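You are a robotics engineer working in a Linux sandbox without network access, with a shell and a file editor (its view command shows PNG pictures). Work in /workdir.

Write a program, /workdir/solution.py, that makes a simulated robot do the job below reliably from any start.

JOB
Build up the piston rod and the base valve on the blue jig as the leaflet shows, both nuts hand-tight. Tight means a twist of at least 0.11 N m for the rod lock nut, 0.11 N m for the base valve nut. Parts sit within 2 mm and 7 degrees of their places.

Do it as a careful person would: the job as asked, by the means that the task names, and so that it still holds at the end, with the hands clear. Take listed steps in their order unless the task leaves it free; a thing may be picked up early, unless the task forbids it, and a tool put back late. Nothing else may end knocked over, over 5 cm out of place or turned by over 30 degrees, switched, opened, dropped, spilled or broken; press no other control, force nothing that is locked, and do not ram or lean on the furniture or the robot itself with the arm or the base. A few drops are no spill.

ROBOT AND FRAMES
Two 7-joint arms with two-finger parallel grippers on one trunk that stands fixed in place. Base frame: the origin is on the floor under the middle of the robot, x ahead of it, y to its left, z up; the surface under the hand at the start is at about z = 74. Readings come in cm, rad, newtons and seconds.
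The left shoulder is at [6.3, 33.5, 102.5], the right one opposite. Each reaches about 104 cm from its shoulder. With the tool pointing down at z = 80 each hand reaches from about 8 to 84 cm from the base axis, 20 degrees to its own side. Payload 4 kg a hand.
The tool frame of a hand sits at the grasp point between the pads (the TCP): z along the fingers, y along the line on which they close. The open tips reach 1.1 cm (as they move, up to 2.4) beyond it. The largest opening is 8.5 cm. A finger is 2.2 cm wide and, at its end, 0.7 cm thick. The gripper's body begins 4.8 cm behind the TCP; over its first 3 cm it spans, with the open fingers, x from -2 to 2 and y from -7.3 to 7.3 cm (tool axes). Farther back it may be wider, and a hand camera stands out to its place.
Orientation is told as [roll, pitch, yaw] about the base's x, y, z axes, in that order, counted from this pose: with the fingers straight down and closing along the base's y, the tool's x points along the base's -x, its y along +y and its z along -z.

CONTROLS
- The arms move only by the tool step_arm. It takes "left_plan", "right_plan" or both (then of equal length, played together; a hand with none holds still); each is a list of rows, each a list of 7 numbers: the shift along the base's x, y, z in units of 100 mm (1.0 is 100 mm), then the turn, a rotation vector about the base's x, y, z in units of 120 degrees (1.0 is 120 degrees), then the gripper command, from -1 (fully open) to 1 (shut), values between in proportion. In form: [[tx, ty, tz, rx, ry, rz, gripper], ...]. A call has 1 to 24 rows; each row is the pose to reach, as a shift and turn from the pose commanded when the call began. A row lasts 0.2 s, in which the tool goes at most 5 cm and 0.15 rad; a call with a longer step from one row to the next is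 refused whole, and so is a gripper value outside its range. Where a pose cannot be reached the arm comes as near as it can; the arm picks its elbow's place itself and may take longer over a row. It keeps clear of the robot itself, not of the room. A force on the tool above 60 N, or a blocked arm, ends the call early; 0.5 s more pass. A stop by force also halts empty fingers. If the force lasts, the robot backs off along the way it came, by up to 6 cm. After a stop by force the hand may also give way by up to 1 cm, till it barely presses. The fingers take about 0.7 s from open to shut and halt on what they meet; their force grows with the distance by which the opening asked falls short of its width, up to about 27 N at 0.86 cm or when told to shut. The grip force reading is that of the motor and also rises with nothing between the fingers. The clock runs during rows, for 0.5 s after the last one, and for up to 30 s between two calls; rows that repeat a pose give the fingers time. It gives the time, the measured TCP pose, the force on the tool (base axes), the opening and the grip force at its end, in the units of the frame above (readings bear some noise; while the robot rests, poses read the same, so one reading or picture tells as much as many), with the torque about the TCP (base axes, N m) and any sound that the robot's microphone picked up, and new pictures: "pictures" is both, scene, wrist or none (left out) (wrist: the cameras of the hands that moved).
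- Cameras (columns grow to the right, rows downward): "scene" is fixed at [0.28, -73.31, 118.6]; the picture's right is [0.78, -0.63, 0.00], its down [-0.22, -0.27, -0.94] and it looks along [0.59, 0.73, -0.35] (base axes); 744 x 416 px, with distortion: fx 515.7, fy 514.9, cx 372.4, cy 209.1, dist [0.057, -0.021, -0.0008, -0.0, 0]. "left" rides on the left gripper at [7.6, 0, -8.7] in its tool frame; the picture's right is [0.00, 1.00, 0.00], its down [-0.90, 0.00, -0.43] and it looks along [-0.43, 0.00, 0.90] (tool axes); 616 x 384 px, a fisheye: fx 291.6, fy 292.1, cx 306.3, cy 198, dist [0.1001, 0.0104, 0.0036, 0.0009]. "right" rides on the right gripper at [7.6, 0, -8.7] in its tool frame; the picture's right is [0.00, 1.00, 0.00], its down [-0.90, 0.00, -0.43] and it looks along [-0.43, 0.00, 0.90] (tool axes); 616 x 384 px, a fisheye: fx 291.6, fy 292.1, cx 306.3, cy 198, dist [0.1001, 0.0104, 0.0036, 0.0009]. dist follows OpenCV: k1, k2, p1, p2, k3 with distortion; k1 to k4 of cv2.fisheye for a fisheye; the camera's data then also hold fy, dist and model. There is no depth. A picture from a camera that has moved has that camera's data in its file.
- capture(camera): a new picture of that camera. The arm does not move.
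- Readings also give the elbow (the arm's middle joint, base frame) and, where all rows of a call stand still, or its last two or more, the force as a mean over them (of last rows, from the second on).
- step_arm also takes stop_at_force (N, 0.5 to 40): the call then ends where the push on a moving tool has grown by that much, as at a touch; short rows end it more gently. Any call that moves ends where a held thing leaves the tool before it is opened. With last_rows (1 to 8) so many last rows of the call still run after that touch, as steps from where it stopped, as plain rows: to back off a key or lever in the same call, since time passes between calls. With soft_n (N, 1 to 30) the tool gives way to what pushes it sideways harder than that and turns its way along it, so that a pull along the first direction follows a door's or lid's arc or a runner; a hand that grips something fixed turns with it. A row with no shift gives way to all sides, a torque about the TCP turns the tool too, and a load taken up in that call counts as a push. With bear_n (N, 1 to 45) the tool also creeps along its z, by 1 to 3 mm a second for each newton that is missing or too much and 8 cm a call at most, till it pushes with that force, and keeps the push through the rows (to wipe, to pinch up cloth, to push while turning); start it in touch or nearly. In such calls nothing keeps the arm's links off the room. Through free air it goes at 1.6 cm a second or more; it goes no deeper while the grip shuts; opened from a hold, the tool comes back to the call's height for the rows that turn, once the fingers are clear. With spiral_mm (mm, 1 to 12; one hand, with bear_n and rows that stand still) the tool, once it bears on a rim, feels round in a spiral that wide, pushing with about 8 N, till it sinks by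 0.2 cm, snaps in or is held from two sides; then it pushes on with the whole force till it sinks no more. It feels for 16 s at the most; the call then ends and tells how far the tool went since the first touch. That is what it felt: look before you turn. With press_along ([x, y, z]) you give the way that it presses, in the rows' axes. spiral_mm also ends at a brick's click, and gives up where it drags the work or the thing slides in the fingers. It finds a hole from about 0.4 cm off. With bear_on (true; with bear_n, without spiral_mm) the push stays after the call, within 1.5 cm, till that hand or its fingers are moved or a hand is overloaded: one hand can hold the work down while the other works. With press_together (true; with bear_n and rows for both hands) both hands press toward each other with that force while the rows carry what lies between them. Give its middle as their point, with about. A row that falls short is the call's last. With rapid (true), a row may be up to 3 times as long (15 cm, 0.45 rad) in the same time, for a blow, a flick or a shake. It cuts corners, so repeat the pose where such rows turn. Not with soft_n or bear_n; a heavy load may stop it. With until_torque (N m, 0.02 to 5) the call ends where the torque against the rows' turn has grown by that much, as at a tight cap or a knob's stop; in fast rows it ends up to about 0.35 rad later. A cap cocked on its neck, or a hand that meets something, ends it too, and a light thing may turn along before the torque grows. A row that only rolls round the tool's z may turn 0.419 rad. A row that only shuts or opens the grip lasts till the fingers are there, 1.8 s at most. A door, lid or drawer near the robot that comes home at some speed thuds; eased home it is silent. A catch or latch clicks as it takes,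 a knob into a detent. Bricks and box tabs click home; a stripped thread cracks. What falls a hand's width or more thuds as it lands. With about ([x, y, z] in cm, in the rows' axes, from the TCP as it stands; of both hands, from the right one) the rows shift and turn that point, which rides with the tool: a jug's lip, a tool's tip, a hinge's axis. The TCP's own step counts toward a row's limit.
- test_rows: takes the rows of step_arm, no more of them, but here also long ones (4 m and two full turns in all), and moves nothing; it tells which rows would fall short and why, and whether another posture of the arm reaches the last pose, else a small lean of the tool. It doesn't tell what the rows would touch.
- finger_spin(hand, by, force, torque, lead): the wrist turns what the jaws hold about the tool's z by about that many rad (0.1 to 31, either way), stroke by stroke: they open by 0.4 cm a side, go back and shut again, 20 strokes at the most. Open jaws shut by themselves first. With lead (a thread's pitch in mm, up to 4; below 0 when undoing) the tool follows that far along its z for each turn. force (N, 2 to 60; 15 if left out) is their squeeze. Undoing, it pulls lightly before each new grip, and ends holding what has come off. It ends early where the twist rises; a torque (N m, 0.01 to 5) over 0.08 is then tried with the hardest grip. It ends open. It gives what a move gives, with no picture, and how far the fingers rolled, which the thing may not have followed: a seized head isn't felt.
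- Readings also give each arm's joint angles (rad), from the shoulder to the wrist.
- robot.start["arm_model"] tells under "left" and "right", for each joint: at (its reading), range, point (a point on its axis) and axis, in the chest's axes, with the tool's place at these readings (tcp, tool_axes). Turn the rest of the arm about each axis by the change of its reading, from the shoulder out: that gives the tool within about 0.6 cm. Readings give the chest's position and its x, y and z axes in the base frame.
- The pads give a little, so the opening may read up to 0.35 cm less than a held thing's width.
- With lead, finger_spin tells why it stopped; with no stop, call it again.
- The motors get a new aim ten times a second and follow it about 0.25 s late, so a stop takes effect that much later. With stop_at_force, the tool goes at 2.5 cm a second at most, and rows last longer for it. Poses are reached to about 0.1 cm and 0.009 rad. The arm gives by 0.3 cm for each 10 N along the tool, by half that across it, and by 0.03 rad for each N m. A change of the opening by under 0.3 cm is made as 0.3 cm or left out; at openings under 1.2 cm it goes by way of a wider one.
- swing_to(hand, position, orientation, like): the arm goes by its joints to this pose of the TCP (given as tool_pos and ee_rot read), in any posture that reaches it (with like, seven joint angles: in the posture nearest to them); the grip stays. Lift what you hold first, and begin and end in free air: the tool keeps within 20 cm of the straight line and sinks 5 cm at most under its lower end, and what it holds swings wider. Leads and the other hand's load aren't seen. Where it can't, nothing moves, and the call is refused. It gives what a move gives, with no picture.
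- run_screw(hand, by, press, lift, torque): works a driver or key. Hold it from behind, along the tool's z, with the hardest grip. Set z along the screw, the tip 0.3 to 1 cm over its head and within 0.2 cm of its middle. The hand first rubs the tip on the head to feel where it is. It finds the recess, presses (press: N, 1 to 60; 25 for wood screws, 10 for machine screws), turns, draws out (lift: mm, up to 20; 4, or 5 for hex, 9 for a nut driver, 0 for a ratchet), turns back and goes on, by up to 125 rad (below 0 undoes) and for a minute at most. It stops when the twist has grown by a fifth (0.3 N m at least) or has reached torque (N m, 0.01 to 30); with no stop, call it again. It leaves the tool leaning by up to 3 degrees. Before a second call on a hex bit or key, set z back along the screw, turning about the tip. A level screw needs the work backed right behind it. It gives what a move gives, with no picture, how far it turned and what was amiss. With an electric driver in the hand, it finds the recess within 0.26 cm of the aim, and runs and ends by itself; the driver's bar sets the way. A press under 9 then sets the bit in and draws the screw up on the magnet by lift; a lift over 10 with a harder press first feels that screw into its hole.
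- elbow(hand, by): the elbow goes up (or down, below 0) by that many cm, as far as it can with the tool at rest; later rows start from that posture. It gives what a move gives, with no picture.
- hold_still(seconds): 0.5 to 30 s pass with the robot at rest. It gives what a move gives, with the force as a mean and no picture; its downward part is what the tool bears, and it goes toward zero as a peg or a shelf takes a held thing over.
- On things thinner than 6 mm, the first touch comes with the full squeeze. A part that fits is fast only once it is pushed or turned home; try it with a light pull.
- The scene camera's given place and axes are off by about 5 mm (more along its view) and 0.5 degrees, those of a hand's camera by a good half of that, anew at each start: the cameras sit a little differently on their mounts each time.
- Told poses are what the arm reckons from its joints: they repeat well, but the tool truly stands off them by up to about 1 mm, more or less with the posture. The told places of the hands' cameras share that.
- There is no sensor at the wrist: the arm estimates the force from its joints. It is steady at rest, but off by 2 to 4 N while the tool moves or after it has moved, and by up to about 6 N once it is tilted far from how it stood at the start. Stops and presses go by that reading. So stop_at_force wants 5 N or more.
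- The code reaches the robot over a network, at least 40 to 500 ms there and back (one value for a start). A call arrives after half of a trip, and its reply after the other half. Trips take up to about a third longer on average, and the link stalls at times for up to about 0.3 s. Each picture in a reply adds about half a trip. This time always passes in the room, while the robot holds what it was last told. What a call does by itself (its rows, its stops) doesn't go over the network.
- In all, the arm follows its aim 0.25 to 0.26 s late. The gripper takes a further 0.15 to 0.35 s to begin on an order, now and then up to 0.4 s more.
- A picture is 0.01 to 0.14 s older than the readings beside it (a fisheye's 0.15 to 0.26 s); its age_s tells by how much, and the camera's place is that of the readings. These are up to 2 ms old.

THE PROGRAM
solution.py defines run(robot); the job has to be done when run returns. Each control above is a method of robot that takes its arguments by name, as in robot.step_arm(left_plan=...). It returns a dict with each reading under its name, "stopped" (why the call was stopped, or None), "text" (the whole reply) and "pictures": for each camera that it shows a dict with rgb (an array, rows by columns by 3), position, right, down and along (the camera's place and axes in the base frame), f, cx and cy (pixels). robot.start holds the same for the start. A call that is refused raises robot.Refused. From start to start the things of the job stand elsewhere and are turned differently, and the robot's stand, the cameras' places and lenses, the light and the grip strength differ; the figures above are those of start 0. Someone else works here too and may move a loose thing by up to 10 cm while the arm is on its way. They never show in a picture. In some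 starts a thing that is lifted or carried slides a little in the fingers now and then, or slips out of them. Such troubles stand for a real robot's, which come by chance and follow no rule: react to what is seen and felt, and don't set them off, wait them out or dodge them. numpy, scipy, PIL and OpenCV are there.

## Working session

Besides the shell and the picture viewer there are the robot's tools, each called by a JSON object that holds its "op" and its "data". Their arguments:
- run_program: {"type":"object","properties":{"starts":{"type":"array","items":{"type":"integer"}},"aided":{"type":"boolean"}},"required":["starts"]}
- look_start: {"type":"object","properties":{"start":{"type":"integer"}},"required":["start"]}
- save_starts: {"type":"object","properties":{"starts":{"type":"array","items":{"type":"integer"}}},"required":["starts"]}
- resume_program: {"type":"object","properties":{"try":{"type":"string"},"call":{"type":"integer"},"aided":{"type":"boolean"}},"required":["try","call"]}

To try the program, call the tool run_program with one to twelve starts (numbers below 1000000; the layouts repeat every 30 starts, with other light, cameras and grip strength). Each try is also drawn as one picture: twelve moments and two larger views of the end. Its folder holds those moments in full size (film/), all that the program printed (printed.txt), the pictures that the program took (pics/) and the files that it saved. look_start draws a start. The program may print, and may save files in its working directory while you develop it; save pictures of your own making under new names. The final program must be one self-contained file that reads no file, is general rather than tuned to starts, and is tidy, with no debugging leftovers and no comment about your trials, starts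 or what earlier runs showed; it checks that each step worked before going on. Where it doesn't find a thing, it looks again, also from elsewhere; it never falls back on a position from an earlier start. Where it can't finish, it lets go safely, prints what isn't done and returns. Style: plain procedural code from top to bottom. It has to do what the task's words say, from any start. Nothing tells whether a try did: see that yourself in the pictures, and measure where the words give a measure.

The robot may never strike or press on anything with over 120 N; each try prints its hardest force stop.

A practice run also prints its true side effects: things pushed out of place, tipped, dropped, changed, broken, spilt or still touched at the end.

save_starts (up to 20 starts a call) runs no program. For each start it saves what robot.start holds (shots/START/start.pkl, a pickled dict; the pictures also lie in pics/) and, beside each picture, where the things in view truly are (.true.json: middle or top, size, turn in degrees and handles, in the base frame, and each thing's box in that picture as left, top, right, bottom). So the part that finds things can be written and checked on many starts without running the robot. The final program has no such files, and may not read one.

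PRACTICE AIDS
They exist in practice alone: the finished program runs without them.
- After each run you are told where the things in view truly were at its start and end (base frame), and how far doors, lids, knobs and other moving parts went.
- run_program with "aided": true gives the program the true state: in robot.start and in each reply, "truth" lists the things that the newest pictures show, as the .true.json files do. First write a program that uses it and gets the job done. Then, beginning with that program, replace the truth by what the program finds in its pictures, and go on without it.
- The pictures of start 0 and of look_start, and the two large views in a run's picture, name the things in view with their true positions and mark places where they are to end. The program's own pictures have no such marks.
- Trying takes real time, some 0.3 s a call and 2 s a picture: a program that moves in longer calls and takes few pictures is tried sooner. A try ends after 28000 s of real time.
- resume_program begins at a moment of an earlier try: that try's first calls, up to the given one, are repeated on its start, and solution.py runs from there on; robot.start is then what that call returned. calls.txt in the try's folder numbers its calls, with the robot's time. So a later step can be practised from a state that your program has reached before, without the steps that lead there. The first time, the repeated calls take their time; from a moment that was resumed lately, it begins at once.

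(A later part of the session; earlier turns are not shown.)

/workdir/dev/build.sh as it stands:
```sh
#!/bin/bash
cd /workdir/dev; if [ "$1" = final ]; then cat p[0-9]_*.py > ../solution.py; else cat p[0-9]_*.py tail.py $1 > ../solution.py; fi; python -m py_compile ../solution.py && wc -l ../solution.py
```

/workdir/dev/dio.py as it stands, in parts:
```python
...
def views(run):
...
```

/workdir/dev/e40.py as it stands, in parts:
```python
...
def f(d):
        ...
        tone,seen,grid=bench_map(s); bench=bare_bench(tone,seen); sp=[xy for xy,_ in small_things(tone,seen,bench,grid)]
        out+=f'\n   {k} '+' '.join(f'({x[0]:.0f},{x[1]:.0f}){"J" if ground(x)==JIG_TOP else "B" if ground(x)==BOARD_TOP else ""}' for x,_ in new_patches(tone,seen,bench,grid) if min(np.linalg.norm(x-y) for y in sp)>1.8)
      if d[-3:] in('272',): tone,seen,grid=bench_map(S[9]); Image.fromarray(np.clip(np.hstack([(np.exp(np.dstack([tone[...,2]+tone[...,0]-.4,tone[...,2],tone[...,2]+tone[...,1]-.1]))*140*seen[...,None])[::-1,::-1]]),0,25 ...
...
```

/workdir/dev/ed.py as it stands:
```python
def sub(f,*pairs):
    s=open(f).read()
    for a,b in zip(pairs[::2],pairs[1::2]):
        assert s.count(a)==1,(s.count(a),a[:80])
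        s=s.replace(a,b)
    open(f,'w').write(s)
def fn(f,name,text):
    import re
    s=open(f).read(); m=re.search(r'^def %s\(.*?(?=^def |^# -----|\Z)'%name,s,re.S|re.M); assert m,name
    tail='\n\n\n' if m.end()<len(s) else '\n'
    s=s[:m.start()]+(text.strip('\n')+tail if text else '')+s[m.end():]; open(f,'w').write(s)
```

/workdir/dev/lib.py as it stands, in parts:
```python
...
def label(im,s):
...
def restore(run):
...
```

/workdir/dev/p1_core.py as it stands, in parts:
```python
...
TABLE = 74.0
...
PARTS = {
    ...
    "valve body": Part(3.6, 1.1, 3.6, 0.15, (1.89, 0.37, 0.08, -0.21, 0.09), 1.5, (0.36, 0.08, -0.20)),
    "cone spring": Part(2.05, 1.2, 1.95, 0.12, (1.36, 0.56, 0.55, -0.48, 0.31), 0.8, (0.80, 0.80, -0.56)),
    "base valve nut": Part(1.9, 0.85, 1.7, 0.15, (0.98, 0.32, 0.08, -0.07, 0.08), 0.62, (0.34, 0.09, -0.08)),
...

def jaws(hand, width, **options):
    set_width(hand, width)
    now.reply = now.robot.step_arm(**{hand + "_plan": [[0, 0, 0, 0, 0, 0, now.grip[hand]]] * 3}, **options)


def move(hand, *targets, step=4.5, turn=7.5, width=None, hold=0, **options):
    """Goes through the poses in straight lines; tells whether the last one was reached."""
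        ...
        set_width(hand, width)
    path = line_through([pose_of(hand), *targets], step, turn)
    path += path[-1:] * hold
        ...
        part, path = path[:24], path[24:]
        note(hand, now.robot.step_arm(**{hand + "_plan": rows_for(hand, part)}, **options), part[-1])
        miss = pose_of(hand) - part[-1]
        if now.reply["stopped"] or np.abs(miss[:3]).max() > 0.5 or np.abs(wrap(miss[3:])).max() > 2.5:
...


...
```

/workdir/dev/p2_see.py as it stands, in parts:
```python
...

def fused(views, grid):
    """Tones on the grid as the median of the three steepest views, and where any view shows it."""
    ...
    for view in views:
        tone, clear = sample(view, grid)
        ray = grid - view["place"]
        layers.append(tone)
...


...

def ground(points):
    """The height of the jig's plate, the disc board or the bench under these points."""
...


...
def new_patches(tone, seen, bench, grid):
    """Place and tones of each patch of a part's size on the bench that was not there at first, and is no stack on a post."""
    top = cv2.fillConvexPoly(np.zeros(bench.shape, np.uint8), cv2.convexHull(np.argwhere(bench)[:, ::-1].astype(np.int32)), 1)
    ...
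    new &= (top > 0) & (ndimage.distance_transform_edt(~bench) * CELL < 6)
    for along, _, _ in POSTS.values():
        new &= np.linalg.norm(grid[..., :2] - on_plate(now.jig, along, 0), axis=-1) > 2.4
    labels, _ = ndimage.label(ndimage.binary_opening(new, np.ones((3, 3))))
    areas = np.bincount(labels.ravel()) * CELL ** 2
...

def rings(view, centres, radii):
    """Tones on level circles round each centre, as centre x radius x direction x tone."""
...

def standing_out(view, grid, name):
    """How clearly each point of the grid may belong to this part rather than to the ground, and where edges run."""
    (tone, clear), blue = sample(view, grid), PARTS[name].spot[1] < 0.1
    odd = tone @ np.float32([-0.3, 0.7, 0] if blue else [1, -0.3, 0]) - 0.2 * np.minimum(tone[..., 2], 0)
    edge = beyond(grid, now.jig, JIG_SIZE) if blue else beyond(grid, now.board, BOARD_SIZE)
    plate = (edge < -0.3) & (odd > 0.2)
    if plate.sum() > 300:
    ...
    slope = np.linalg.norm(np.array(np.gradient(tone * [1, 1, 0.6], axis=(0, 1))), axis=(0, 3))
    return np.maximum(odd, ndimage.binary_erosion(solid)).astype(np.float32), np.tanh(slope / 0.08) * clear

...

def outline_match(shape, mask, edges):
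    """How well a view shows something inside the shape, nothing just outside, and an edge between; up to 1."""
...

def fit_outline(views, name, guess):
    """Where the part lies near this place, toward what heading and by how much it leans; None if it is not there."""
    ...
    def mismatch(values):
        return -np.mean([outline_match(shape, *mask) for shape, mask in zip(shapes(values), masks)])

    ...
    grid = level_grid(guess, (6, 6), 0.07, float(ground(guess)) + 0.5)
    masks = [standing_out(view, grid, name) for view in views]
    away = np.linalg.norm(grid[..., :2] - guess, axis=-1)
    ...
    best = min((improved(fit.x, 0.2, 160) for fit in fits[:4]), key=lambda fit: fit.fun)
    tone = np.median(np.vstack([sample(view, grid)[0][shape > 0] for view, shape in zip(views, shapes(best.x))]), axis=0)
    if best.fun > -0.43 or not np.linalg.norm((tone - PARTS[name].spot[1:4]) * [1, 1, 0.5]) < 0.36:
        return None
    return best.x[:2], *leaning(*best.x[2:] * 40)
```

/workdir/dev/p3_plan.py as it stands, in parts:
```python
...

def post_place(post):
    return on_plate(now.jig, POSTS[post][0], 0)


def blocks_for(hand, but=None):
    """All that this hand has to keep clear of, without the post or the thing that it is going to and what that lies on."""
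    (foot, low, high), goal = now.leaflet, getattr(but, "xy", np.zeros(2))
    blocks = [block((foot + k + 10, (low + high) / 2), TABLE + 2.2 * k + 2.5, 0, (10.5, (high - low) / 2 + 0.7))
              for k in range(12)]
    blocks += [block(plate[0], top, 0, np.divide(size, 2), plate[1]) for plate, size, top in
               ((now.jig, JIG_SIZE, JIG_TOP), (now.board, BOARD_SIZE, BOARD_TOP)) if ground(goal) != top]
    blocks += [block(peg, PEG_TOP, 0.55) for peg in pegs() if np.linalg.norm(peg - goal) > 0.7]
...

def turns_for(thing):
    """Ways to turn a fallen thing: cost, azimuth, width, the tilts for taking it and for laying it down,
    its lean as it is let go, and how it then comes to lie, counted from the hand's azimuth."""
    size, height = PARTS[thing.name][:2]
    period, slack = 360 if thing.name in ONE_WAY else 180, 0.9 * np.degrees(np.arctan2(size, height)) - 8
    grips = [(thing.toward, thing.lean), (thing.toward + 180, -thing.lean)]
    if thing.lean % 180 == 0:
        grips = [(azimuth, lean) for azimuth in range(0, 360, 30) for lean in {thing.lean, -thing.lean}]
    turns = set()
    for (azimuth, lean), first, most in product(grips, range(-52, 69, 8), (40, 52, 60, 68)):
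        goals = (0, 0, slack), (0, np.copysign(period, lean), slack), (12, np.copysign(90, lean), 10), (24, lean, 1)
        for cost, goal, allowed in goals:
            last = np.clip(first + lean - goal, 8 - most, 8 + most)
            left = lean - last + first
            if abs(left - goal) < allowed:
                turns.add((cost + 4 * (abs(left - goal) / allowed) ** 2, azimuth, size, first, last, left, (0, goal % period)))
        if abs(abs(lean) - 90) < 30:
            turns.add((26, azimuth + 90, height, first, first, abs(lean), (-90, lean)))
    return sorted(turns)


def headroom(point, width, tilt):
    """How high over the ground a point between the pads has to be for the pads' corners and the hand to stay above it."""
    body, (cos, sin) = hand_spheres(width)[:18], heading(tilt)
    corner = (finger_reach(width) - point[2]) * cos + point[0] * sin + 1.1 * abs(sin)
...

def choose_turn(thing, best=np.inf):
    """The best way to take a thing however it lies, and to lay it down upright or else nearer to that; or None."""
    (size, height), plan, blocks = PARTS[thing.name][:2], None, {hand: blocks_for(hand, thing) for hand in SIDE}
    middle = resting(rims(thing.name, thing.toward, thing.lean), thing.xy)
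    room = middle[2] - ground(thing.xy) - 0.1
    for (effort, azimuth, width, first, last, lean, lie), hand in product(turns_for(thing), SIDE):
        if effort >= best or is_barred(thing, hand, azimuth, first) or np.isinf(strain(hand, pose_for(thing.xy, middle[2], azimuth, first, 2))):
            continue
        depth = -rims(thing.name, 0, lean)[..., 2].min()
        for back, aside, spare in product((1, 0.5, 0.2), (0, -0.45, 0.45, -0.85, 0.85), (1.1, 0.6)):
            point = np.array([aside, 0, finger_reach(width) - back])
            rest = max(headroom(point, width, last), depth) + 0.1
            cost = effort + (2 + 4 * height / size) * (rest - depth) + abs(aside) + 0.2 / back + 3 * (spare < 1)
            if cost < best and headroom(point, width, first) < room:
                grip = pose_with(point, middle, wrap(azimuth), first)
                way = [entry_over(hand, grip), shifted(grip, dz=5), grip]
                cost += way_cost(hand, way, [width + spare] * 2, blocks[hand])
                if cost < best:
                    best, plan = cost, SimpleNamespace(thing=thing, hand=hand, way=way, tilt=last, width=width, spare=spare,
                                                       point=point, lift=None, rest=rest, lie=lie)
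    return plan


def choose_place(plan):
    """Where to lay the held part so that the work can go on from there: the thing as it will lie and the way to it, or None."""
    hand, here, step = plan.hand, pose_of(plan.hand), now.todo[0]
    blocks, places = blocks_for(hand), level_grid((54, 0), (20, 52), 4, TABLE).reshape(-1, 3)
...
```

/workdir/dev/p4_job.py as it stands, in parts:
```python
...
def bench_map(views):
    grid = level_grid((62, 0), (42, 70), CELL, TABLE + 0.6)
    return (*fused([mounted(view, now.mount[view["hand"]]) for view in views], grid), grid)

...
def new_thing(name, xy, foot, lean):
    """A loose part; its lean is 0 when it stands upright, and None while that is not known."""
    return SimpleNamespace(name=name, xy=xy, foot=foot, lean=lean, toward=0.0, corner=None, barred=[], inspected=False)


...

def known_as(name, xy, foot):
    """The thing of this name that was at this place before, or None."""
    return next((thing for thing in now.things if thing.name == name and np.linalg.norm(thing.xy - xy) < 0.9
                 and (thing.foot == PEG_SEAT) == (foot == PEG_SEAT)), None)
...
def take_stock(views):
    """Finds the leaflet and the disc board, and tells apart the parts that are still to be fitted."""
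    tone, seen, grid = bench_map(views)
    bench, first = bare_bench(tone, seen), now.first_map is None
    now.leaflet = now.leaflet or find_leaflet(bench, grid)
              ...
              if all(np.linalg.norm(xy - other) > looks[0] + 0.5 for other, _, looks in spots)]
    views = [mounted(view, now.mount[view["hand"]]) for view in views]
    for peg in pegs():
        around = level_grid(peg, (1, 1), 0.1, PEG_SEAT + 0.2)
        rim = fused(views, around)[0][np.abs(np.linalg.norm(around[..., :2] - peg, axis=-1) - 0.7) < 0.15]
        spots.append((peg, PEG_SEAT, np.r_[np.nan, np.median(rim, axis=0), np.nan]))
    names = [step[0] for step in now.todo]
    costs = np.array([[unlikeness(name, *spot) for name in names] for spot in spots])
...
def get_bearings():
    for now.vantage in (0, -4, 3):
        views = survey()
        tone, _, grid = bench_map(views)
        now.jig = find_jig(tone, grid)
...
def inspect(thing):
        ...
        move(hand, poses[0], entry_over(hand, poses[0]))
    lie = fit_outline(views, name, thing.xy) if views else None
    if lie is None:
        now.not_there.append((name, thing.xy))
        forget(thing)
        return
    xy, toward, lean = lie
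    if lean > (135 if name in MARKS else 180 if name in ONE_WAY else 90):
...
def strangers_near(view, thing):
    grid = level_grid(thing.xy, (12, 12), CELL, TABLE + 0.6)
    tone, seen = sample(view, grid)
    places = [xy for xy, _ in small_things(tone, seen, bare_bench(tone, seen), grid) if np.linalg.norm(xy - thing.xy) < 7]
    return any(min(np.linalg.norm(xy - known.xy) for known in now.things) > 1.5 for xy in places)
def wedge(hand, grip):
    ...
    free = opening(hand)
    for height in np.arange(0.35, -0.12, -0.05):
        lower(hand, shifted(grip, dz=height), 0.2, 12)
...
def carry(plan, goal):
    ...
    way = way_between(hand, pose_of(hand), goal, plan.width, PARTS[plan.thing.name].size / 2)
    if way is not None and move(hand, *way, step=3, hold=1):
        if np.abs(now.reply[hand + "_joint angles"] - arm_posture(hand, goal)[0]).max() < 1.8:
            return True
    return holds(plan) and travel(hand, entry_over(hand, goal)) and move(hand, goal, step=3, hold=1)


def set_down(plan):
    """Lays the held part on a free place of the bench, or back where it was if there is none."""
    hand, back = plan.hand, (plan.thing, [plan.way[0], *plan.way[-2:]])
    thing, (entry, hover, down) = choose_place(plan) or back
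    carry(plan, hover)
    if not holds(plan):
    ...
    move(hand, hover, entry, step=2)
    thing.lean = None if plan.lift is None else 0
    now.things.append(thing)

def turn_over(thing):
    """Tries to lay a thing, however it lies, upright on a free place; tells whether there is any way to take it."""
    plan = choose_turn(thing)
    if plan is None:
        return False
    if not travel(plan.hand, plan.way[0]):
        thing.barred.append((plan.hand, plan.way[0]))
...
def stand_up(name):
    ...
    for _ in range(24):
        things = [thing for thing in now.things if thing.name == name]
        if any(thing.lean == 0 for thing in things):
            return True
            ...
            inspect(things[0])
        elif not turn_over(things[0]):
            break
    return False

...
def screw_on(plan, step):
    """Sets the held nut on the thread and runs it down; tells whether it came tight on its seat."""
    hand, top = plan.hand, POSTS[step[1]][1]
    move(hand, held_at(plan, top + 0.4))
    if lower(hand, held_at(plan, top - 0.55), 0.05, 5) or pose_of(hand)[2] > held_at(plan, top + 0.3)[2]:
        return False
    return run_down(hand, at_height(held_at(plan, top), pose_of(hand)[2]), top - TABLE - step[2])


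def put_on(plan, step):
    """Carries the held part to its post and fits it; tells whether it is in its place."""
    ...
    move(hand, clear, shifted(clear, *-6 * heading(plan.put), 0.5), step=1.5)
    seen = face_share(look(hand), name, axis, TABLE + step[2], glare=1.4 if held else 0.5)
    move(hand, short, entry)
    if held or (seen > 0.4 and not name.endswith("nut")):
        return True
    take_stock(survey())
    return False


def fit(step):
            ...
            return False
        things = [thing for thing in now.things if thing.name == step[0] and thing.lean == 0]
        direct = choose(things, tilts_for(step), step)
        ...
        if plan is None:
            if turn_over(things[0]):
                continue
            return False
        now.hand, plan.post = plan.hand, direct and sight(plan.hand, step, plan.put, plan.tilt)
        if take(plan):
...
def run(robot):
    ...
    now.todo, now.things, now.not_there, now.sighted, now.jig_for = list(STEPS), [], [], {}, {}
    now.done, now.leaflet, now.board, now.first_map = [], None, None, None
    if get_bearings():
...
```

```bash
cd /workdir/dev; cat > /tmp/ed1.py <<'E'
from ed import *
sub('p1_core.py',
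'"cone spring": Part(2.05, 1.2, 1.95, 0.12,','"cone spring": Part(2.05, 1.2, 1.9, 0.17,',
'''        note(hand, now.robot.step_arm(**{hand + "_plan": rows_for(hand, part)}, **options), part[-1])
        miss''','''        try:
            note(hand, now.robot.step_arm(**{hand + "_plan": rows_for(hand, part)}), part[-1])
        except now.robot.Refused:
            return False
        miss''',
'def move(hand, *targets, step=4.5, turn=7.5, width=None, hold=0, **options):','def move(hand, *targets, step=4.5, width=None, hold=0):',
'path = line_through([pose_of(hand), *targets], step, turn)','path = line_through([pose_of(hand), *targets], step, 7.5)',
'def jaws(hand, width, **options):','def jaws(hand, width):',
'now.grip[hand]]] * 3}, **options)','now.grip[hand]]] * 3})')

fn('p2_see.py','sample','''
def sample(view, points, columns=()):
    """The tones at these points, and where neither the fingers nor these columns (place, radius, top) hide them."""
    pixels = project(view, points).astype(np.float32)
    column, row = pixels[..., 0], pixels[..., 1]
    aside = np.abs(column - view["cx"])
    clear = (row > 3) & (aside < 300) & ((row < 215) | ((row < 330) & (aside < 11 * view["opening"] - 10)))
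    x, y, z = np.moveaxis(points - view["place"], -1, 0)
    for xy, radius, top in columns:
        dx, dy = xy - view["place"][:2]
        share = np.clip((dx * x + dy * y) / (x ** 2 + y ** 2 + 1e-9), (top - view["place"][2]) / z, 1)
        clear &= np.hypot(dx - share * x, dy - share * y) > radius
    return cv2.remap(view["tone"], column, row, cv2.INTER_LINEAR), clear
''')
sub('p2_see.py',
'''def fused(views, grid):''','''def fused(views, grid, columns):''',
'''        tone, clear = sample(view, grid)
        ray = grid''','''        tone, clear = sample(view, grid, columns)
        ray = grid''',
'''def ground(points):''','''def post_place(post):
    return on_plate(now.jig, POSTS[post][0], 0)


def post_columns():
    """The rod's clamp and the two posts with all that goes onto them, as columns (place, radius, top)."""
    rod, bolt = post_place("rod"), post_place("bolt")
    return [(rod, 3.0, CLAMP_TOP), (rod, 2.0, POSTS["rod"][1]), (bolt, 1.9, POSTS["bolt"][1])]


def ground(points):''',
'''    """Place and tones of each patch of a part's size on the bench that was not there at first, and is no stack on a post."""''',
'''    """Place and tones of each patch of a part's size on the bench that was not there at first."""''',
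'''    for along, _, _ in POSTS.values():
        new &= np.linalg.norm(grid[..., :2] - on_plate(now.jig, along, 0), axis=-1) > 2.4
''','',
'''def rings(view''','''def peg_tones(views, peg):
    """The tones of what sits on this peg, from that one of the steepest views which has the least glare."""
    ring = np.array([[[*peg + 0.7 * heading(angle), PEG_SEAT + 0.2] for angle in range(0, 360, 10)]])
    samples = [sample(view, ring, post_columns()) for view in sorted(views, key=lambda view: np.linalg.norm(view["place"][:2] - peg))]
    rims = [np.median(tone[0], axis=0) for tone, clear in samples if clear.all()]
    return min(rims[:3], key=lambda tone: tone[2], default=np.zeros(3))


def rings(view''',
'''def standing_out(view, grid, name):
    """How clearly each point of the grid may belong to this part rather than to the ground, and where edges run."""
    (tone, clear), blue = sample(view, grid), PARTS[name].spot[1] < 0.1''',
'''def standing_out(view, grid, name, columns):
    """How clearly each point of the grid may belong to this part, not to the ground; where edges run; what is in sight."""
    (tone, clear), blue = sample(view, grid, columns), PARTS[name].spot[1] < 0.1''',
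'plate = (edge < -0.3) & (odd > 0.2)','plate = (edge < -0.3) & (odd > 0.2) & clear',
'''    return np.maximum(odd, ndimage.binary_erosion(solid)).astype(np.float32), np.tanh(slope / 0.08) * clear''',
'''    return np.maximum(odd, ndimage.binary_erosion(solid)).astype(np.float32), np.tanh(slope / 0.08), clear.astype(np.uint8)''',
'def fit_outline(views, name, guess):','def fit_outline(views, name, guess, columns):',
'''        return -np.mean([outline_match(shape, *mask) for shape, mask in zip(shapes(values), masks)])''',
'''        matches, shown = np.transpose([outline_match(shape, *mask) for shape, mask in zip(shapes(values), masks)])
        return -matches @ shown / max(shown.sum(), 0.5 * len(views))''',
'masks = [standing_out(view, grid, name) for view in views]','masks = [standing_out(view, grid, name, columns) for view in views]',
'''    tone = np.median(np.vstack([sample(view, grid)[0][shape > 0] for view, shape in zip(views, shapes(best.x))]), axis=0)
    if best.fun > -0.43 or not np.linalg.norm((tone - PARTS[name].spot[1:4]) * [1, 1, 0.5]) < 0.36:
        return None
''','''    if best.fun > -0.43:
        return None
    inside = [sample(view, grid)[0][shape & mask[2] > 0] for view, shape, mask in zip(views, shapes(best.x), masks)]
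    if np.linalg.norm((np.median(np.vstack(inside), axis=0) - PARTS[name].spot[1:4]) * [1, 1, 0.5]) > 0.36:
        return None
''')
fn('p2_see.py','outline_match','''
def outline_match(shape, mask, edges, clear):
    """How well a view shows something inside the shape, nothing just outside, and an edge between; how much of it is in sight."""
    band = cv2.getStructuringElement(cv2.MORPH_ELLIPSE, (7, 7))
    areas = shape, shape - cv2.erode(shape, band), cv2.dilate(shape, band) - shape
    inside, inner, outer = (cv2.mean(mask, area & clear)[0] for area in areas)
    edge = cv2.mean(edges, (shape - cv2.erode(shape, band[2:5, 2:5])) & clear)[0]
    return (0.3 * inside + 0.7 * inner - outer + edge) / 2, cv2.mean(clear, areas[2])[0]
''')
fn('p3_plan.py','post_place','')
fn('p3_plan.py','turns_for','''
def turns_for(thing):
    """Ways to turn a fallen thing, the cheapest first: cost, azimuth, width, how far up from the widest section it is
    taken, the tilts for taking it and for laying it down, its lean as it is let go, and how it then comes to lie."""
    part, (base, _, top) = PARTS[thing.name], sections(thing.name)
    period, slack = 360 if thing.name in ONE_WAY else 180, 0.9 * np.degrees(np.arctan2(part.size, part.height)) - 8
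    width, level = (top, 2.25) if thing.name == "valve bolt" else (part.size, 0)
    grips = [(thing.toward, thing.lean), (thing.toward + 180, -thing.lean)]
    if thing.lean % 180 == 0:
        grips = [(azimuth, lean) for azimuth in range(0, 360, 30) for lean in {thing.lean, -thing.lean}]
    turns, delay = set(), 6 * thing.moves
    for (azimuth, lean), first, most in product(grips, range(-52, 69, 8), (40, 52, 60, 68)):
        goals = [(0, 0, slack), (0, np.copysign(period, lean), slack), (24 + delay, lean, 1)]
        goals += [(12 + delay, np.copysign(95, lean), 10)] * (abs(lean) > 125)
        for cost, goal, allowed in goals:
            last = np.clip(first + lean - goal, 8 - most, 8 + most)
            left = lean - last + first
            if abs(left - goal) < allowed:
                cost += 4 * (abs(left - goal) / allowed) ** 2
                turns.add((cost, azimuth, width, level, first, last, left, (0, goal % period)))
        if abs(abs(lean) - 90) < 30:
            turns.add((26 + delay, azimuth + 90, part.height, (part.height - base) / 2, first, first, abs(lean), (-90, lean)))
    return sorted(turns)
''')
fn('p3_plan.py','choose_turn','''
def choose_turn(thing, best=np.inf):
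    """The best way to take a thing however it lies, and to lay it down upright or else nearer to that; or None."""
    (size, height), plan, blocks = PARTS[thing.name][:2], None, {hand: blocks_for(hand, thing) for hand in SIDE}
    middle = resting(rims(thing.name, thing.toward, thing.lean), thing.xy)
    axis = circle(0, 1, thing.toward, thing.lean)[0]
    for (effort, azimuth, width, level, first, last, lean, lie), hand in product(turns_for(thing), SIDE):
        place = middle + level * axis
        if effort >= best or is_barred(thing, hand, azimuth, first):
            continue
        if np.isinf(strain(hand, pose_for(place[:2], place[2], azimuth, first, width))):
            continue
        depth = level * heading(lean)[0] - rims(thing.name, 0, lean)[..., 2].min()
        for back, aside, spare in product((1, 0.5, 0.2), (0, -0.45, 0.45, -0.85, 0.85), (1.1, 0.6)):
            point = np.array([aside, 0, finger_reach(width) - back])
            rest = max(headroom(point, width, last), depth) + 0.1
            cost = effort + (2 + 4 * height / size) * (rest - depth) + abs(aside) + 0.2 / back + 3 * (spare < 1)
            if cost < best and headroom(point, width, first) < place[2] - ground(place) - 0.1:
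                grip = pose_with(point, place, wrap(azimuth), first)
                way = [entry_over(hand, grip), shifted(grip, dz=5), grip]
                cost += way_cost(hand, way, [width + spare] * 2, blocks[hand])
                if cost < best:
                    best, plan = cost, SimpleNamespace(thing=thing, hand=hand, way=way, tilt=last, width=width,
                                                       spare=spare, point=point, lift=None, rest=rest, lie=lie)
    return plan
''')
sub('p4_job.py',
'''    return (*fused([mounted(view, now.mount[view["hand"]]) for view in views], grid), grid)''',
'''    return (*fused(views, grid, post_columns() if now.jig else ()), grid)''',
'corner=None, barred=[], inspected=False)','corner=None, barred=[],\n                           inspected=False, moves=0)',
'''    tone, seen, grid = bench_map(views)
    bench, first''','''    views = [mounted(view, now.mount[view["hand"]]) for view in views]
    tone, seen, grid = bench_map(views)
    bench, first''',
'''    views = [mounted(view, now.mount[view["hand"]]) for view in views]
    for peg in pegs():
        around = level_grid(peg, (1, 1), 0.1, PEG_SEAT + 0.2)
        rim = fused(views, around)[0][np.abs(np.linalg.norm(around[..., :2] - peg, axis=-1) - 0.7) < 0.15]
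        spots.append((peg, PEG_SEAT, np.r_[np.nan, np.median(rim, axis=0), np.nan]))
''','''    spots += [(peg, PEG_SEAT, np.r_[np.nan, peg_tones(views, peg), np.nan]) for peg in pegs()]
''',
'''        views = survey()
        tone, _, grid''','''        views, now.jig = survey(), None
        tone, _, grid''',
'''    lie = fit_outline(views, name, thing.xy) if views else None
    if lie is None:
        now.not_there.append((name, thing.xy))
        forget(thing)
        return
''','''    columns = [(other.xy, PARTS[other.name].size / 2 + 0.1, other.foot + PARTS[other.name].height)
               for other in now.things if other.lean == 0 and np.linalg.norm(other.xy - thing.xy) > 1]
    lie = fit_outline(views, name, thing.xy, columns + post_columns()) if views else None
    if lie is None:
        rule_out(thing)
        return
''',
'''def known_as(''','''def rule_out(thing):
    now.not_there.append((thing.name, thing.xy))
    forget(thing)


def named(name):
    return [thing for thing in now.things if thing.name == name]


def known_as(''',
'''    return next((thing for thing in now.things if thing.name == name and np.linalg.norm(thing.xy - xy) < 0.9''',
'''    return next((thing for thing in named(name) if np.linalg.norm(thing.xy - xy) < 0.9''',
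'''    tone, seen = sample(view, grid)
    places''','''    tone, seen = sample(view, grid, post_columns())
    places''',
'np.arange(0.35, -0.12, -0.05)','np.arange(0.35, -0.18, -0.05)',
'''    if way is not None and move(hand, *way, step=3, hold=1):
        if np.abs(now.reply[hand + "_joint angles"] - arm_posture(hand, goal)[0]).max() < 1.8:
            return True
''','''    if way is not None and move(hand, *way, step=3, hold=1):
        return True
''',
'''    thing.lean = None if plan.lift is None else 0
''','''    thing.lean, thing.moves = None if plan.lift is None else 0, plan.thing.moves + 1
''',
'''    """Tries to lay a thing, however it lies, upright on a free place; tells whether there is any way to take it."""
    plan = choose_turn(thing)
    if plan is None:
        return False
    if not travel''','''    """Tries to lay a thing, however it lies, upright on a free place."""
    plan = choose_turn(thing)
    if plan is None:
        rule_out(thing)
    elif not travel''',
'''        set_down(plan)
    return True


def stand_up''','''        set_down(plan)


def stand_up''',
'''        things = [thing for thing in now.things if thing.name == name]
        if any''','''        things = named(name)
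        if any''',
'''        elif not turn_over(things[0]):
            break
''','''        else:
            turn_over(things[0])
''',
'''    if lower(hand, held_at(plan, top - 0.55), 0.05, 5) or pose_of(hand)[2] > held_at(plan, top + 0.3)[2]:
        return False
''','''    touched = holds(plan) and not lower(hand, held_at(plan, top - 0.55), 0.05, 5)
    if not holds(plan):
        jaws(hand, NUT_FLATS + 1)
        lower(hand, held_at(plan, top), 0.1, 7)
    elif not touched or pose_of(hand)[2] > held_at(plan, top + 0.3)[2]:
        return False
''',
'''    """Sets the held nut on the thread and runs it down; tells whether it came tight on its seat."""''',
'''    """Sets the held nut on the thread, or takes it up there if it has slipped, and runs it down; tells whether it came tight."""''',
'''    seen = face_share(look(hand), name, axis, TABLE + step[2], glare=1.4 if held else 0.5)
    move(hand, short, entry)
    if held or (seen > 0.4 and not name.endswith("nut")):
        return True
    take_stock(survey())
    return False
''','''    seen = face_share(look(hand), name, axis, TABLE + step[2], glare=1.4) > 0.25
    move(hand, short, entry)
    if held and seen:
        return True
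    return is_gone(name) and (held or seen and not name.endswith("nut"))
''',
'''def put_on(''','''def is_gone(name):
    """Whether a new search of the bench shows fewer parts of this name than were still to be fitted."""
    take_stock(survey())
    for thing in named(name):
        if thing.lean is None:
            inspect(thing)
    return len(named(name)) < sum(step[0] == name for step in now.todo)


def put_on(''',
'''        things = [thing for thing in now.things if thing.name == step[0] and thing.lean == 0]''',
'''        things = [thing for thing in named(step[0]) if thing.lean == 0]''',
'''            if turn_over(things[0]):
                continue
            return False
''','''            turn_over(things[0])
            continue
''',
'now.done, now.leaflet, now.board, now.first_map = [], None, None, None','now.done, now.jig, now.leaflet, now.board, now.first_map = [], None, None, None, None')
E
PYTHONPATH=. python /tmp/ed1.py && grep -n "options\|turn=" p[1-4]*.py
cat > e42.py <<'E'
from lib import *
from multiprocessing import Pool
def f(d):
    V=views(d); S=[v for v in V if v['tag']=='survey']; S=[S[i:i+12] for i in range(0,len(S),12)]; restore(d.split('/')[-1]); old=list(now.things); ol=now.leaflet; ob=now.board
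    now.mount=V[-1].get('mount') or {h:np.zeros(6) for h in SIDE}; now.things=[]; now.not_there=[]; now.first_map=now.leaflet=now.board=None
    t0=time.time(); take_stock(S[0]); out=f'{d[-3:]} {time.time()-t0:.0f}s n{len(now.things)} leaf {np.abs(np.subtract(ol,now.leaflet)).max():.1f} board {np.abs(ob[0]-now.board[0]).max():.1f} moved '+str([t.name for t in now.things if min([np.linalg.norm(t.xy-o.xy) for o in old if o.name==t.name]+[9])>.4])
    if '034' in d:
      for k,s in enumerate(S[1:],1):
        tone,seen,grid=bench_map([mounted(v,now.mount[v['hand']]) for v in s]); bench=bare_bench(tone,seen); sp=[xy for xy,_ in small_things(tone,seen,bench,grid)]
        out+=f'\n   {k} '+' '.join(f'({x[0]:.0f},{x[1]:.0f}){"J" if ground(x)==JIG_TOP else "B" if ground(x)==BOARD_TOP else ""}' for x,_ in new_patches(tone,seen,bench,grid) if min(np.linalg.norm(x-y) for y in sp)>1.8)
    return out
with Pool(2) as p:
    for o in p.map(f,sorted(glob.glob('/workdir/runs/03[0234]_*'))): print(o)
E
time python e42.py
```

```text
p2_see.py:335:        return optimize.minimize(mismatch, values, method="Nelder-Mead", options=dict(initial_simplex=simplex, maxfev=tries))
253 2s n20 leaf 0.6 board 0.6 moved ['cone spring', 'valve bolt', 'valve body', 'large disc', 'stop plate', 'large disc', 'small disc', 'large disc', 'small disc']
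254 2s n20 leaf 0.1 board 0.3 moved ['striker cap', 'rod lock nut', 'spring collar', 'guide bush', 'rebound bumper', 'large disc', 'large disc']
255 2s n20 leaf 0.3 board 0.0 moved []
256 2s n20 leaf 0.3 board 0.3 moved ['base valve nut', 'spacer sleeve', 'large disc', 'stop plate', 'large disc', 'small disc', 'large disc', 'small disc']
257 2s n20 leaf 0.2 board 0.3 moved []
258 2s n20 leaf 0.6 board 0.6 moved ['cone spring', 'base valve nut', 'rebound bumper', 'banded piston', 'spacer sleeve', 'valve body', 'large disc', 'stop plate', 'large disc', 'small disc', 'large disc', 'small disc']
259 2s n20 leaf 0.0 board 0.0 moved []
260 2s n20 leaf 0.3 board 0.6 moved ['banded piston', 'striker cap', 'valve body', 'valve bolt', 'cone spring', 'top-out spring', 'base valve nut', 'large disc', 'stop plate', 'large disc', 'small disc', 'large disc', 'small disc']
261 2s n20 leaf 0.3 board 0.3 moved []
262 2s n20 leaf 0.3 board 0.3 moved ['guide bush']
263 2s n20 leaf 0.8 board 0.3 moved ['foam buffer', 'guide bush', 'rod seal', 'rod lock nut', 'spring collar', 'banded piston', 'striker cap']
264 2s n20 leaf 0.2 board 0.3 moved []
265 2s n20 leaf 0.0 board 0.0 moved []
266 2s n20 leaf 0.0 board 0.0 moved []
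267 2s n20 leaf 0.0 board 0.0 moved []
268 2s n20 leaf 0.0 board 0.0 moved []
269 2s n20 leaf 0.0 board 0.0 moved []
270 2s n20 leaf 0.0 board 0.0 moved []
271 2s n20 leaf 0.0 board 0.0 moved []
272 2s n20 leaf 0.0 board 0.0 moved []
273 2s n20 leaf 0.0 board 0.0 moved []
274 2s n20 leaf 0.0 board 0.0 moved []
275 2s n20 leaf 0.0 board 0.0 moved []
   1 (61,-35)B (63,-32)B
   2 (59,-41)B (61,-43) (64,-33)B
276 2s n20 leaf 0.0 board 0.0 moved []
   1 
277 2s n20 leaf 0.0 board 0.0 moved []
278 2s n20 leaf 0.0 board 0.0 moved []
279 2s n20 leaf 0.0 board 0.0 moved ['large disc']
   1 (61,-2)J (70,4)
   2 (61,-2)J (70,4) (70,6)
280 2s n20 leaf 0.0 board 0.0 moved []
281 2s n20 leaf 0.0 board 0.0 moved []
282 2s n20 leaf 0.0 board 0.0 moved []
283 2s n20 leaf 0.0 board 0.0 moved []
   1 (58,-0)J
   2 (55,-1) (58,-0)J
298 2s n20 leaf 0.0 board 0.0 moved []
   1 (63,22)J
299 2s n20 leaf 0.0 board 0.0 moved []
real	1m28.698s
user	2m38.071s
sys	0m9.300s
```

```bash
cd /workdir/dev; cat > e43.py <<'E'
from lib import *
ims=[]
for d in ('034_start279','034_start283','034_start298'):
    V=views(d); S=[v for v in V if v['tag']=='survey']; S=[S[i:i+12] for i in range(0,len(S),12)]; restore(d); now.mount=V[-1]['mount']
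    for s in (S[0],S[1]):
        g=level_grid(post_place('rod'),(14,14),.1,TABLE+.6); t,seen=fused([mounted(v,now.mount[v['hand']]) for v in s],g,post_columns())
        im=np.clip(np.exp(np.dstack([t[...,2]+t[...,0]-.4,t[...,2],t[...,2]+t[...,1]-.1]))*130*seen[...,None],0,255).astype(np.uint8)
        ims.append(label(im[::-1,::-1],f'{d[-3:]} rod {post_place("rod")}'))
mgrid(ims[::2]+ims[1::2],3,'/tmp/a.png')
E
python e43.py
```

```text
(no output)
```

View /tmp/a.png

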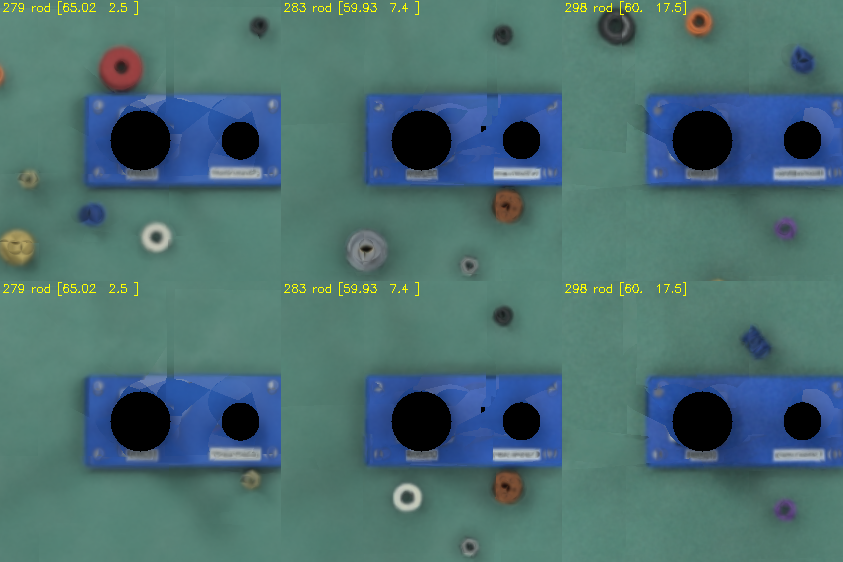

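```bash
cd /workdir/dev; ls ../runs/034_start279; cat ../runs/034_start279/printed.txt | head; cat > x9.py <<'E'

_P=0.33; _DROPS={}
_rng=[None]
_carry0=carry
def _drop_note(plan,kind):
    _DROPS[len(now.done)]=_DROPS.get(len(now.done),0)+1; _t(f'DROP {plan.thing.name} {kind} {pose_of(plan.hand)}')
def carry(plan,goal):
    if _rng[0] is None: _rng[0]=np.random.default_rng(int(now.robot.start['pictures']['scene']['rgb'][::7,::7].sum()))
    rng=_rng[0]; h=plan.hand
    if _ST[-1]=='put_on' and len(now.done) not in _DROPS and rng.random()<_P*(1.5 if plan.thing.name in ONE_WAY else .8):
        way=way_between(h,pose_of(h),goal,plan.width,PARTS[plan.thing.name].size/2)
        if way is not None:
            path=line_through([pose_of(h),*way],3,7.5); k=int(rng.integers(len(path)))
            move(h,*path[:k+1],step=3.1)
            p=pose_of(h); q=p+[0,0,1,0,rng.uniform(-60,15)]
            if np.isfinite(way_cost(h,[p,q],[plan.width+2],blocks_for(h))): move(h,q)
            if holds(plan):
                move(h,shifted(pose_of(h),*rng.uniform(-1.5,1.5,2)),step=1,width=plan.width+2); _drop_note(plan,'carry'); move(h,shifted(pose_of(h),dz=3)); jaws(h,0)
            return False
    return _carry0(plan,goal)
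def _over(n):
    f=globals()[n]
    def g(plan,step):
        rng=_rng[0]; h=plan.hand
        if len(now.done) not in _DROPS and rng.random()<(.25 if n=='screw_on' else .05):
            p=pose_of(h); move(h,shifted(p,*rng.normal(0,.05 if n=='screw_on' else .5,2))); jaws(h,plan.width+2); _drop_note(plan,'over'); move(h,shifted(p,dz=4)); jaws(h,0); move(h,shifted(p,dz=4)); 
            if n=='thread_on': jaws(h,0); return False
            jaws(h,3); move(h,shifted(p,dz=1.5)); jaws(h,0)
        return f(plan,step)
    globals()[n]=g
_over('thread_on'); _over('screw_on')
E
sed -i 's/now.done, now.leaflet, now.board, now.first_map = \[\], None, None, None/now.done, now.jig, now.leaflet, now.board, now.first_map = [], None, None, None, None/' x8.py
cat > e39.py <<'E'
from lib import *
import lib
restore('033_start268')
for name,xy,to,lean in (('valve bolt',(58.42,-1.76),9,99),('valve bolt',(46,0),9,99),('valve bolt',(58,-52),-75,99),('valve bolt',(50,-20),170,99),('striker cap',(45,-10),0,180),('rod seal',(45,-10),0,180),('foam buffer',(45,-10),0,180),('guide bush',(45,-10),0,180),('guide bush',(45,-10),70,116),('cone spring',(45,-10),0,180),('cone spring',(45,-10),200,104),('rod lock nut',(45,-10),0,180),('base valve nut',(45,-10),120,90),('large disc',(45,-10),20,52),('top-out spring',(45,-10),20,90)):
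    keep=list(now.things); now.things=[t for t in now.things if t.name!=name]; now.todo=[s for s in STEPS if s[0]==name]
    th=new_thing(name,np.array(xy,float),TABLE,lean); th.toward=to; print(name,lean,end=': ')
    for k in range(5):
        th.moves=k; t=time.time(); p=choose_turn(th); t1=time.time()
        if p is None: print('none'); break
        lib.pose_of=lambda h:p.way[1]; r=choose_place(p)
        print(f'[{p.hand[0]} az{p.way[2][3]:.0f} {p.way[2][4]:.0f}->{p.tilt:.0f} pt{p.point[::2]} rest {p.rest:.1f} lie {p.lie[0]},{p.lie[1]:.0f} {t1-t:.1f}s {time.time()-t1:.1f}s]',end=' ')
        if r is None: print('noplace'); break
        th=r[0]; print(th.xy,'%.0f'%th.toward,end=' ')
        if th.lean==0: print(); break
    now.things=keep
E
python e39.py
```

```text
calls.txt
film
film.png
pics
printed.txt
solution.py
trace.txt
views.pkl
Not fitted: large disc, cone spring, base valve nut
valve bolt 99: [l az9 -12->76 pt[0.   2.25] rest 3.6 lie 0,0 0.1s 1.2s] [ 46. -12.] -11 
valve bolt 99: [r az9 -12->76 pt[-0.45  2.25] rest 3.2 lie 0,0 0.4s 1.1s] [ 46. -12.] -11 
valve bolt 99: [r az-75 -12->76 pt[-0.45  2.25] rest 3.2 lie 0,0 0.2s 1.2s] [ 58. -52.] -55 
valve bolt 99: [l az-10 60->-39 pt[-0.85  1.95] rest 2.7 lie 0,0 0.2s 1.1s] [ 42. -16.] 50 
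striker cap 180: [r az150 -44->76 pt[0.45 2.01] rest 4.1 lie 0,0 1.8s 1.1s] [38. -4.] -50 
rod seal 180: [r az150 -44->76 pt[0.85 2.12] rest 4.5 lie 0,0 4.8s 1.1s] [38. -4.] -50 
foam buffer 180: Traceback (most recent call last):
  File "/workdir/dev/e39.py", line 10, in <module>
    lib.pose_of=lambda h:p.way[1]; r=choose_place(p)
                                     ~~~~~~~~~~~~^^^
  File "/workdir/dev/p3_plan.py", line 284, in choose_place
    if choose([thing], tilts_for(step), step) if thing.lean == 0 else choose_turn(thing, 12 + 12 * (thing.lean > 135)):
                                                                      ~~~~~~~~~~~^^^^^^^^^^^^^^^^^^^^^^^^^^^^^^^^^^^^^
  File "/workdir/dev/p3_plan.py", line 248, in choose_turn
    for (effort, azimuth, width, level, first, last, lean, lie), hand in product(turns_for(thing), SIDE):
                                                                                 ~~~~~~~~~^^^^^^^
  File "/workdir/dev/p3_plan.py", line 224, in turns_for
    goals += [(12 + delay, np.copysign(95, lean), 10)] * (abs(lean) > 125)
             ~~~~~~~~~~~~~~~~~~~~~~~~~~~~~~~~~~~~~~~~~~^~~~~~~~~~~~~~~~~~~
TypeError: can't multiply sequence by non-int of type 'numpy.bool'
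```

```bash
cd /workdir/dev; cat > /tmp/ed1.py <<'E'
from ed import *
sub('p3_plan.py','''        goals += [(12 + delay, np.copysign(95, lean), 10)] * (abs(lean) > 125)
''','''        if abs(lean) > 125:
            goals.append((12 + delay, np.copysign(95, lean), 10))
''')
E
PYTHONPATH=. python /tmp/ed1.py; python e39.py | tail -9
```

```text
foam buffer 180: [l az-30 44->-41 pt[0.   1.34] rest 1.8 lie 0,265 2.2s 0.4s] [38. -8.] -150 [l az-150 -36->48 pt[-0.45  1.84] rest 1.0 lie 0,0 0.3s 1.0s] [38. -8.] -90 
guide bush 180: [l az-30 44->-41 pt[0.   1.24] rest 2.2 lie 0,265 2.2s 0.5s] [38. -8.] -150 [l az-150 -20->60 pt[-0.45  1.74] rest 0.9 lie 0,0 0.5s 1.1s] [38. -8.] -90 
guide bush 116: [r az70 -12->60 pt[0.85 2.04] rest 1.9 lie 0,0 5.0s 1.0s] [38. -4.] 90 
cone spring 180: [l az-60 36->-49 pt[0.   2.23] rest 1.2 lie 0,265 2.6s 0.5s] [38. -8.] 40 [r az40 -12->60 pt[-0.85  1.93] rest 0.6 lie 0,0 0.5s 1.0s] [38. -4.] 0 
cone spring 104: [l az-160 -20->60 pt[-0.85  2.23] rest 0.6 lie 0,0 0.5s 1.0s] [ 42. -16.] -80 
rod lock nut 180: [r az150 -28->57 pt[0.   2.24] rest 1.1 lie 0,95 2.5s 0.6s] [38. -4.] 90 [r az90 -20->60 pt[-0.45  2.24] rest 0.8 lie 0,0 0.6s 0.4s] [38. -4.] 90 
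base valve nut 90: [l az-60 36->-32 pt[0.   2.24] rest 0.9 lie 0,0 1.1s 0.4s] [38. -8.] -120 
large disc 52: [r az20 12->48 pt[-0.85  1.9 ] rest 0.6 lie 0,0 1.0s 0.9s] [38. -4.] 0 
top-out spring 90: [l az-160 -28->62 pt[0.   1.92] rest 1.4 lie 0,0 0.7s 1.0s] [ 42. -16.] -80 
```

```bash
cd /workdir/dev; ./build.sh x9.py
```

```text
1466 ../solution.py
```

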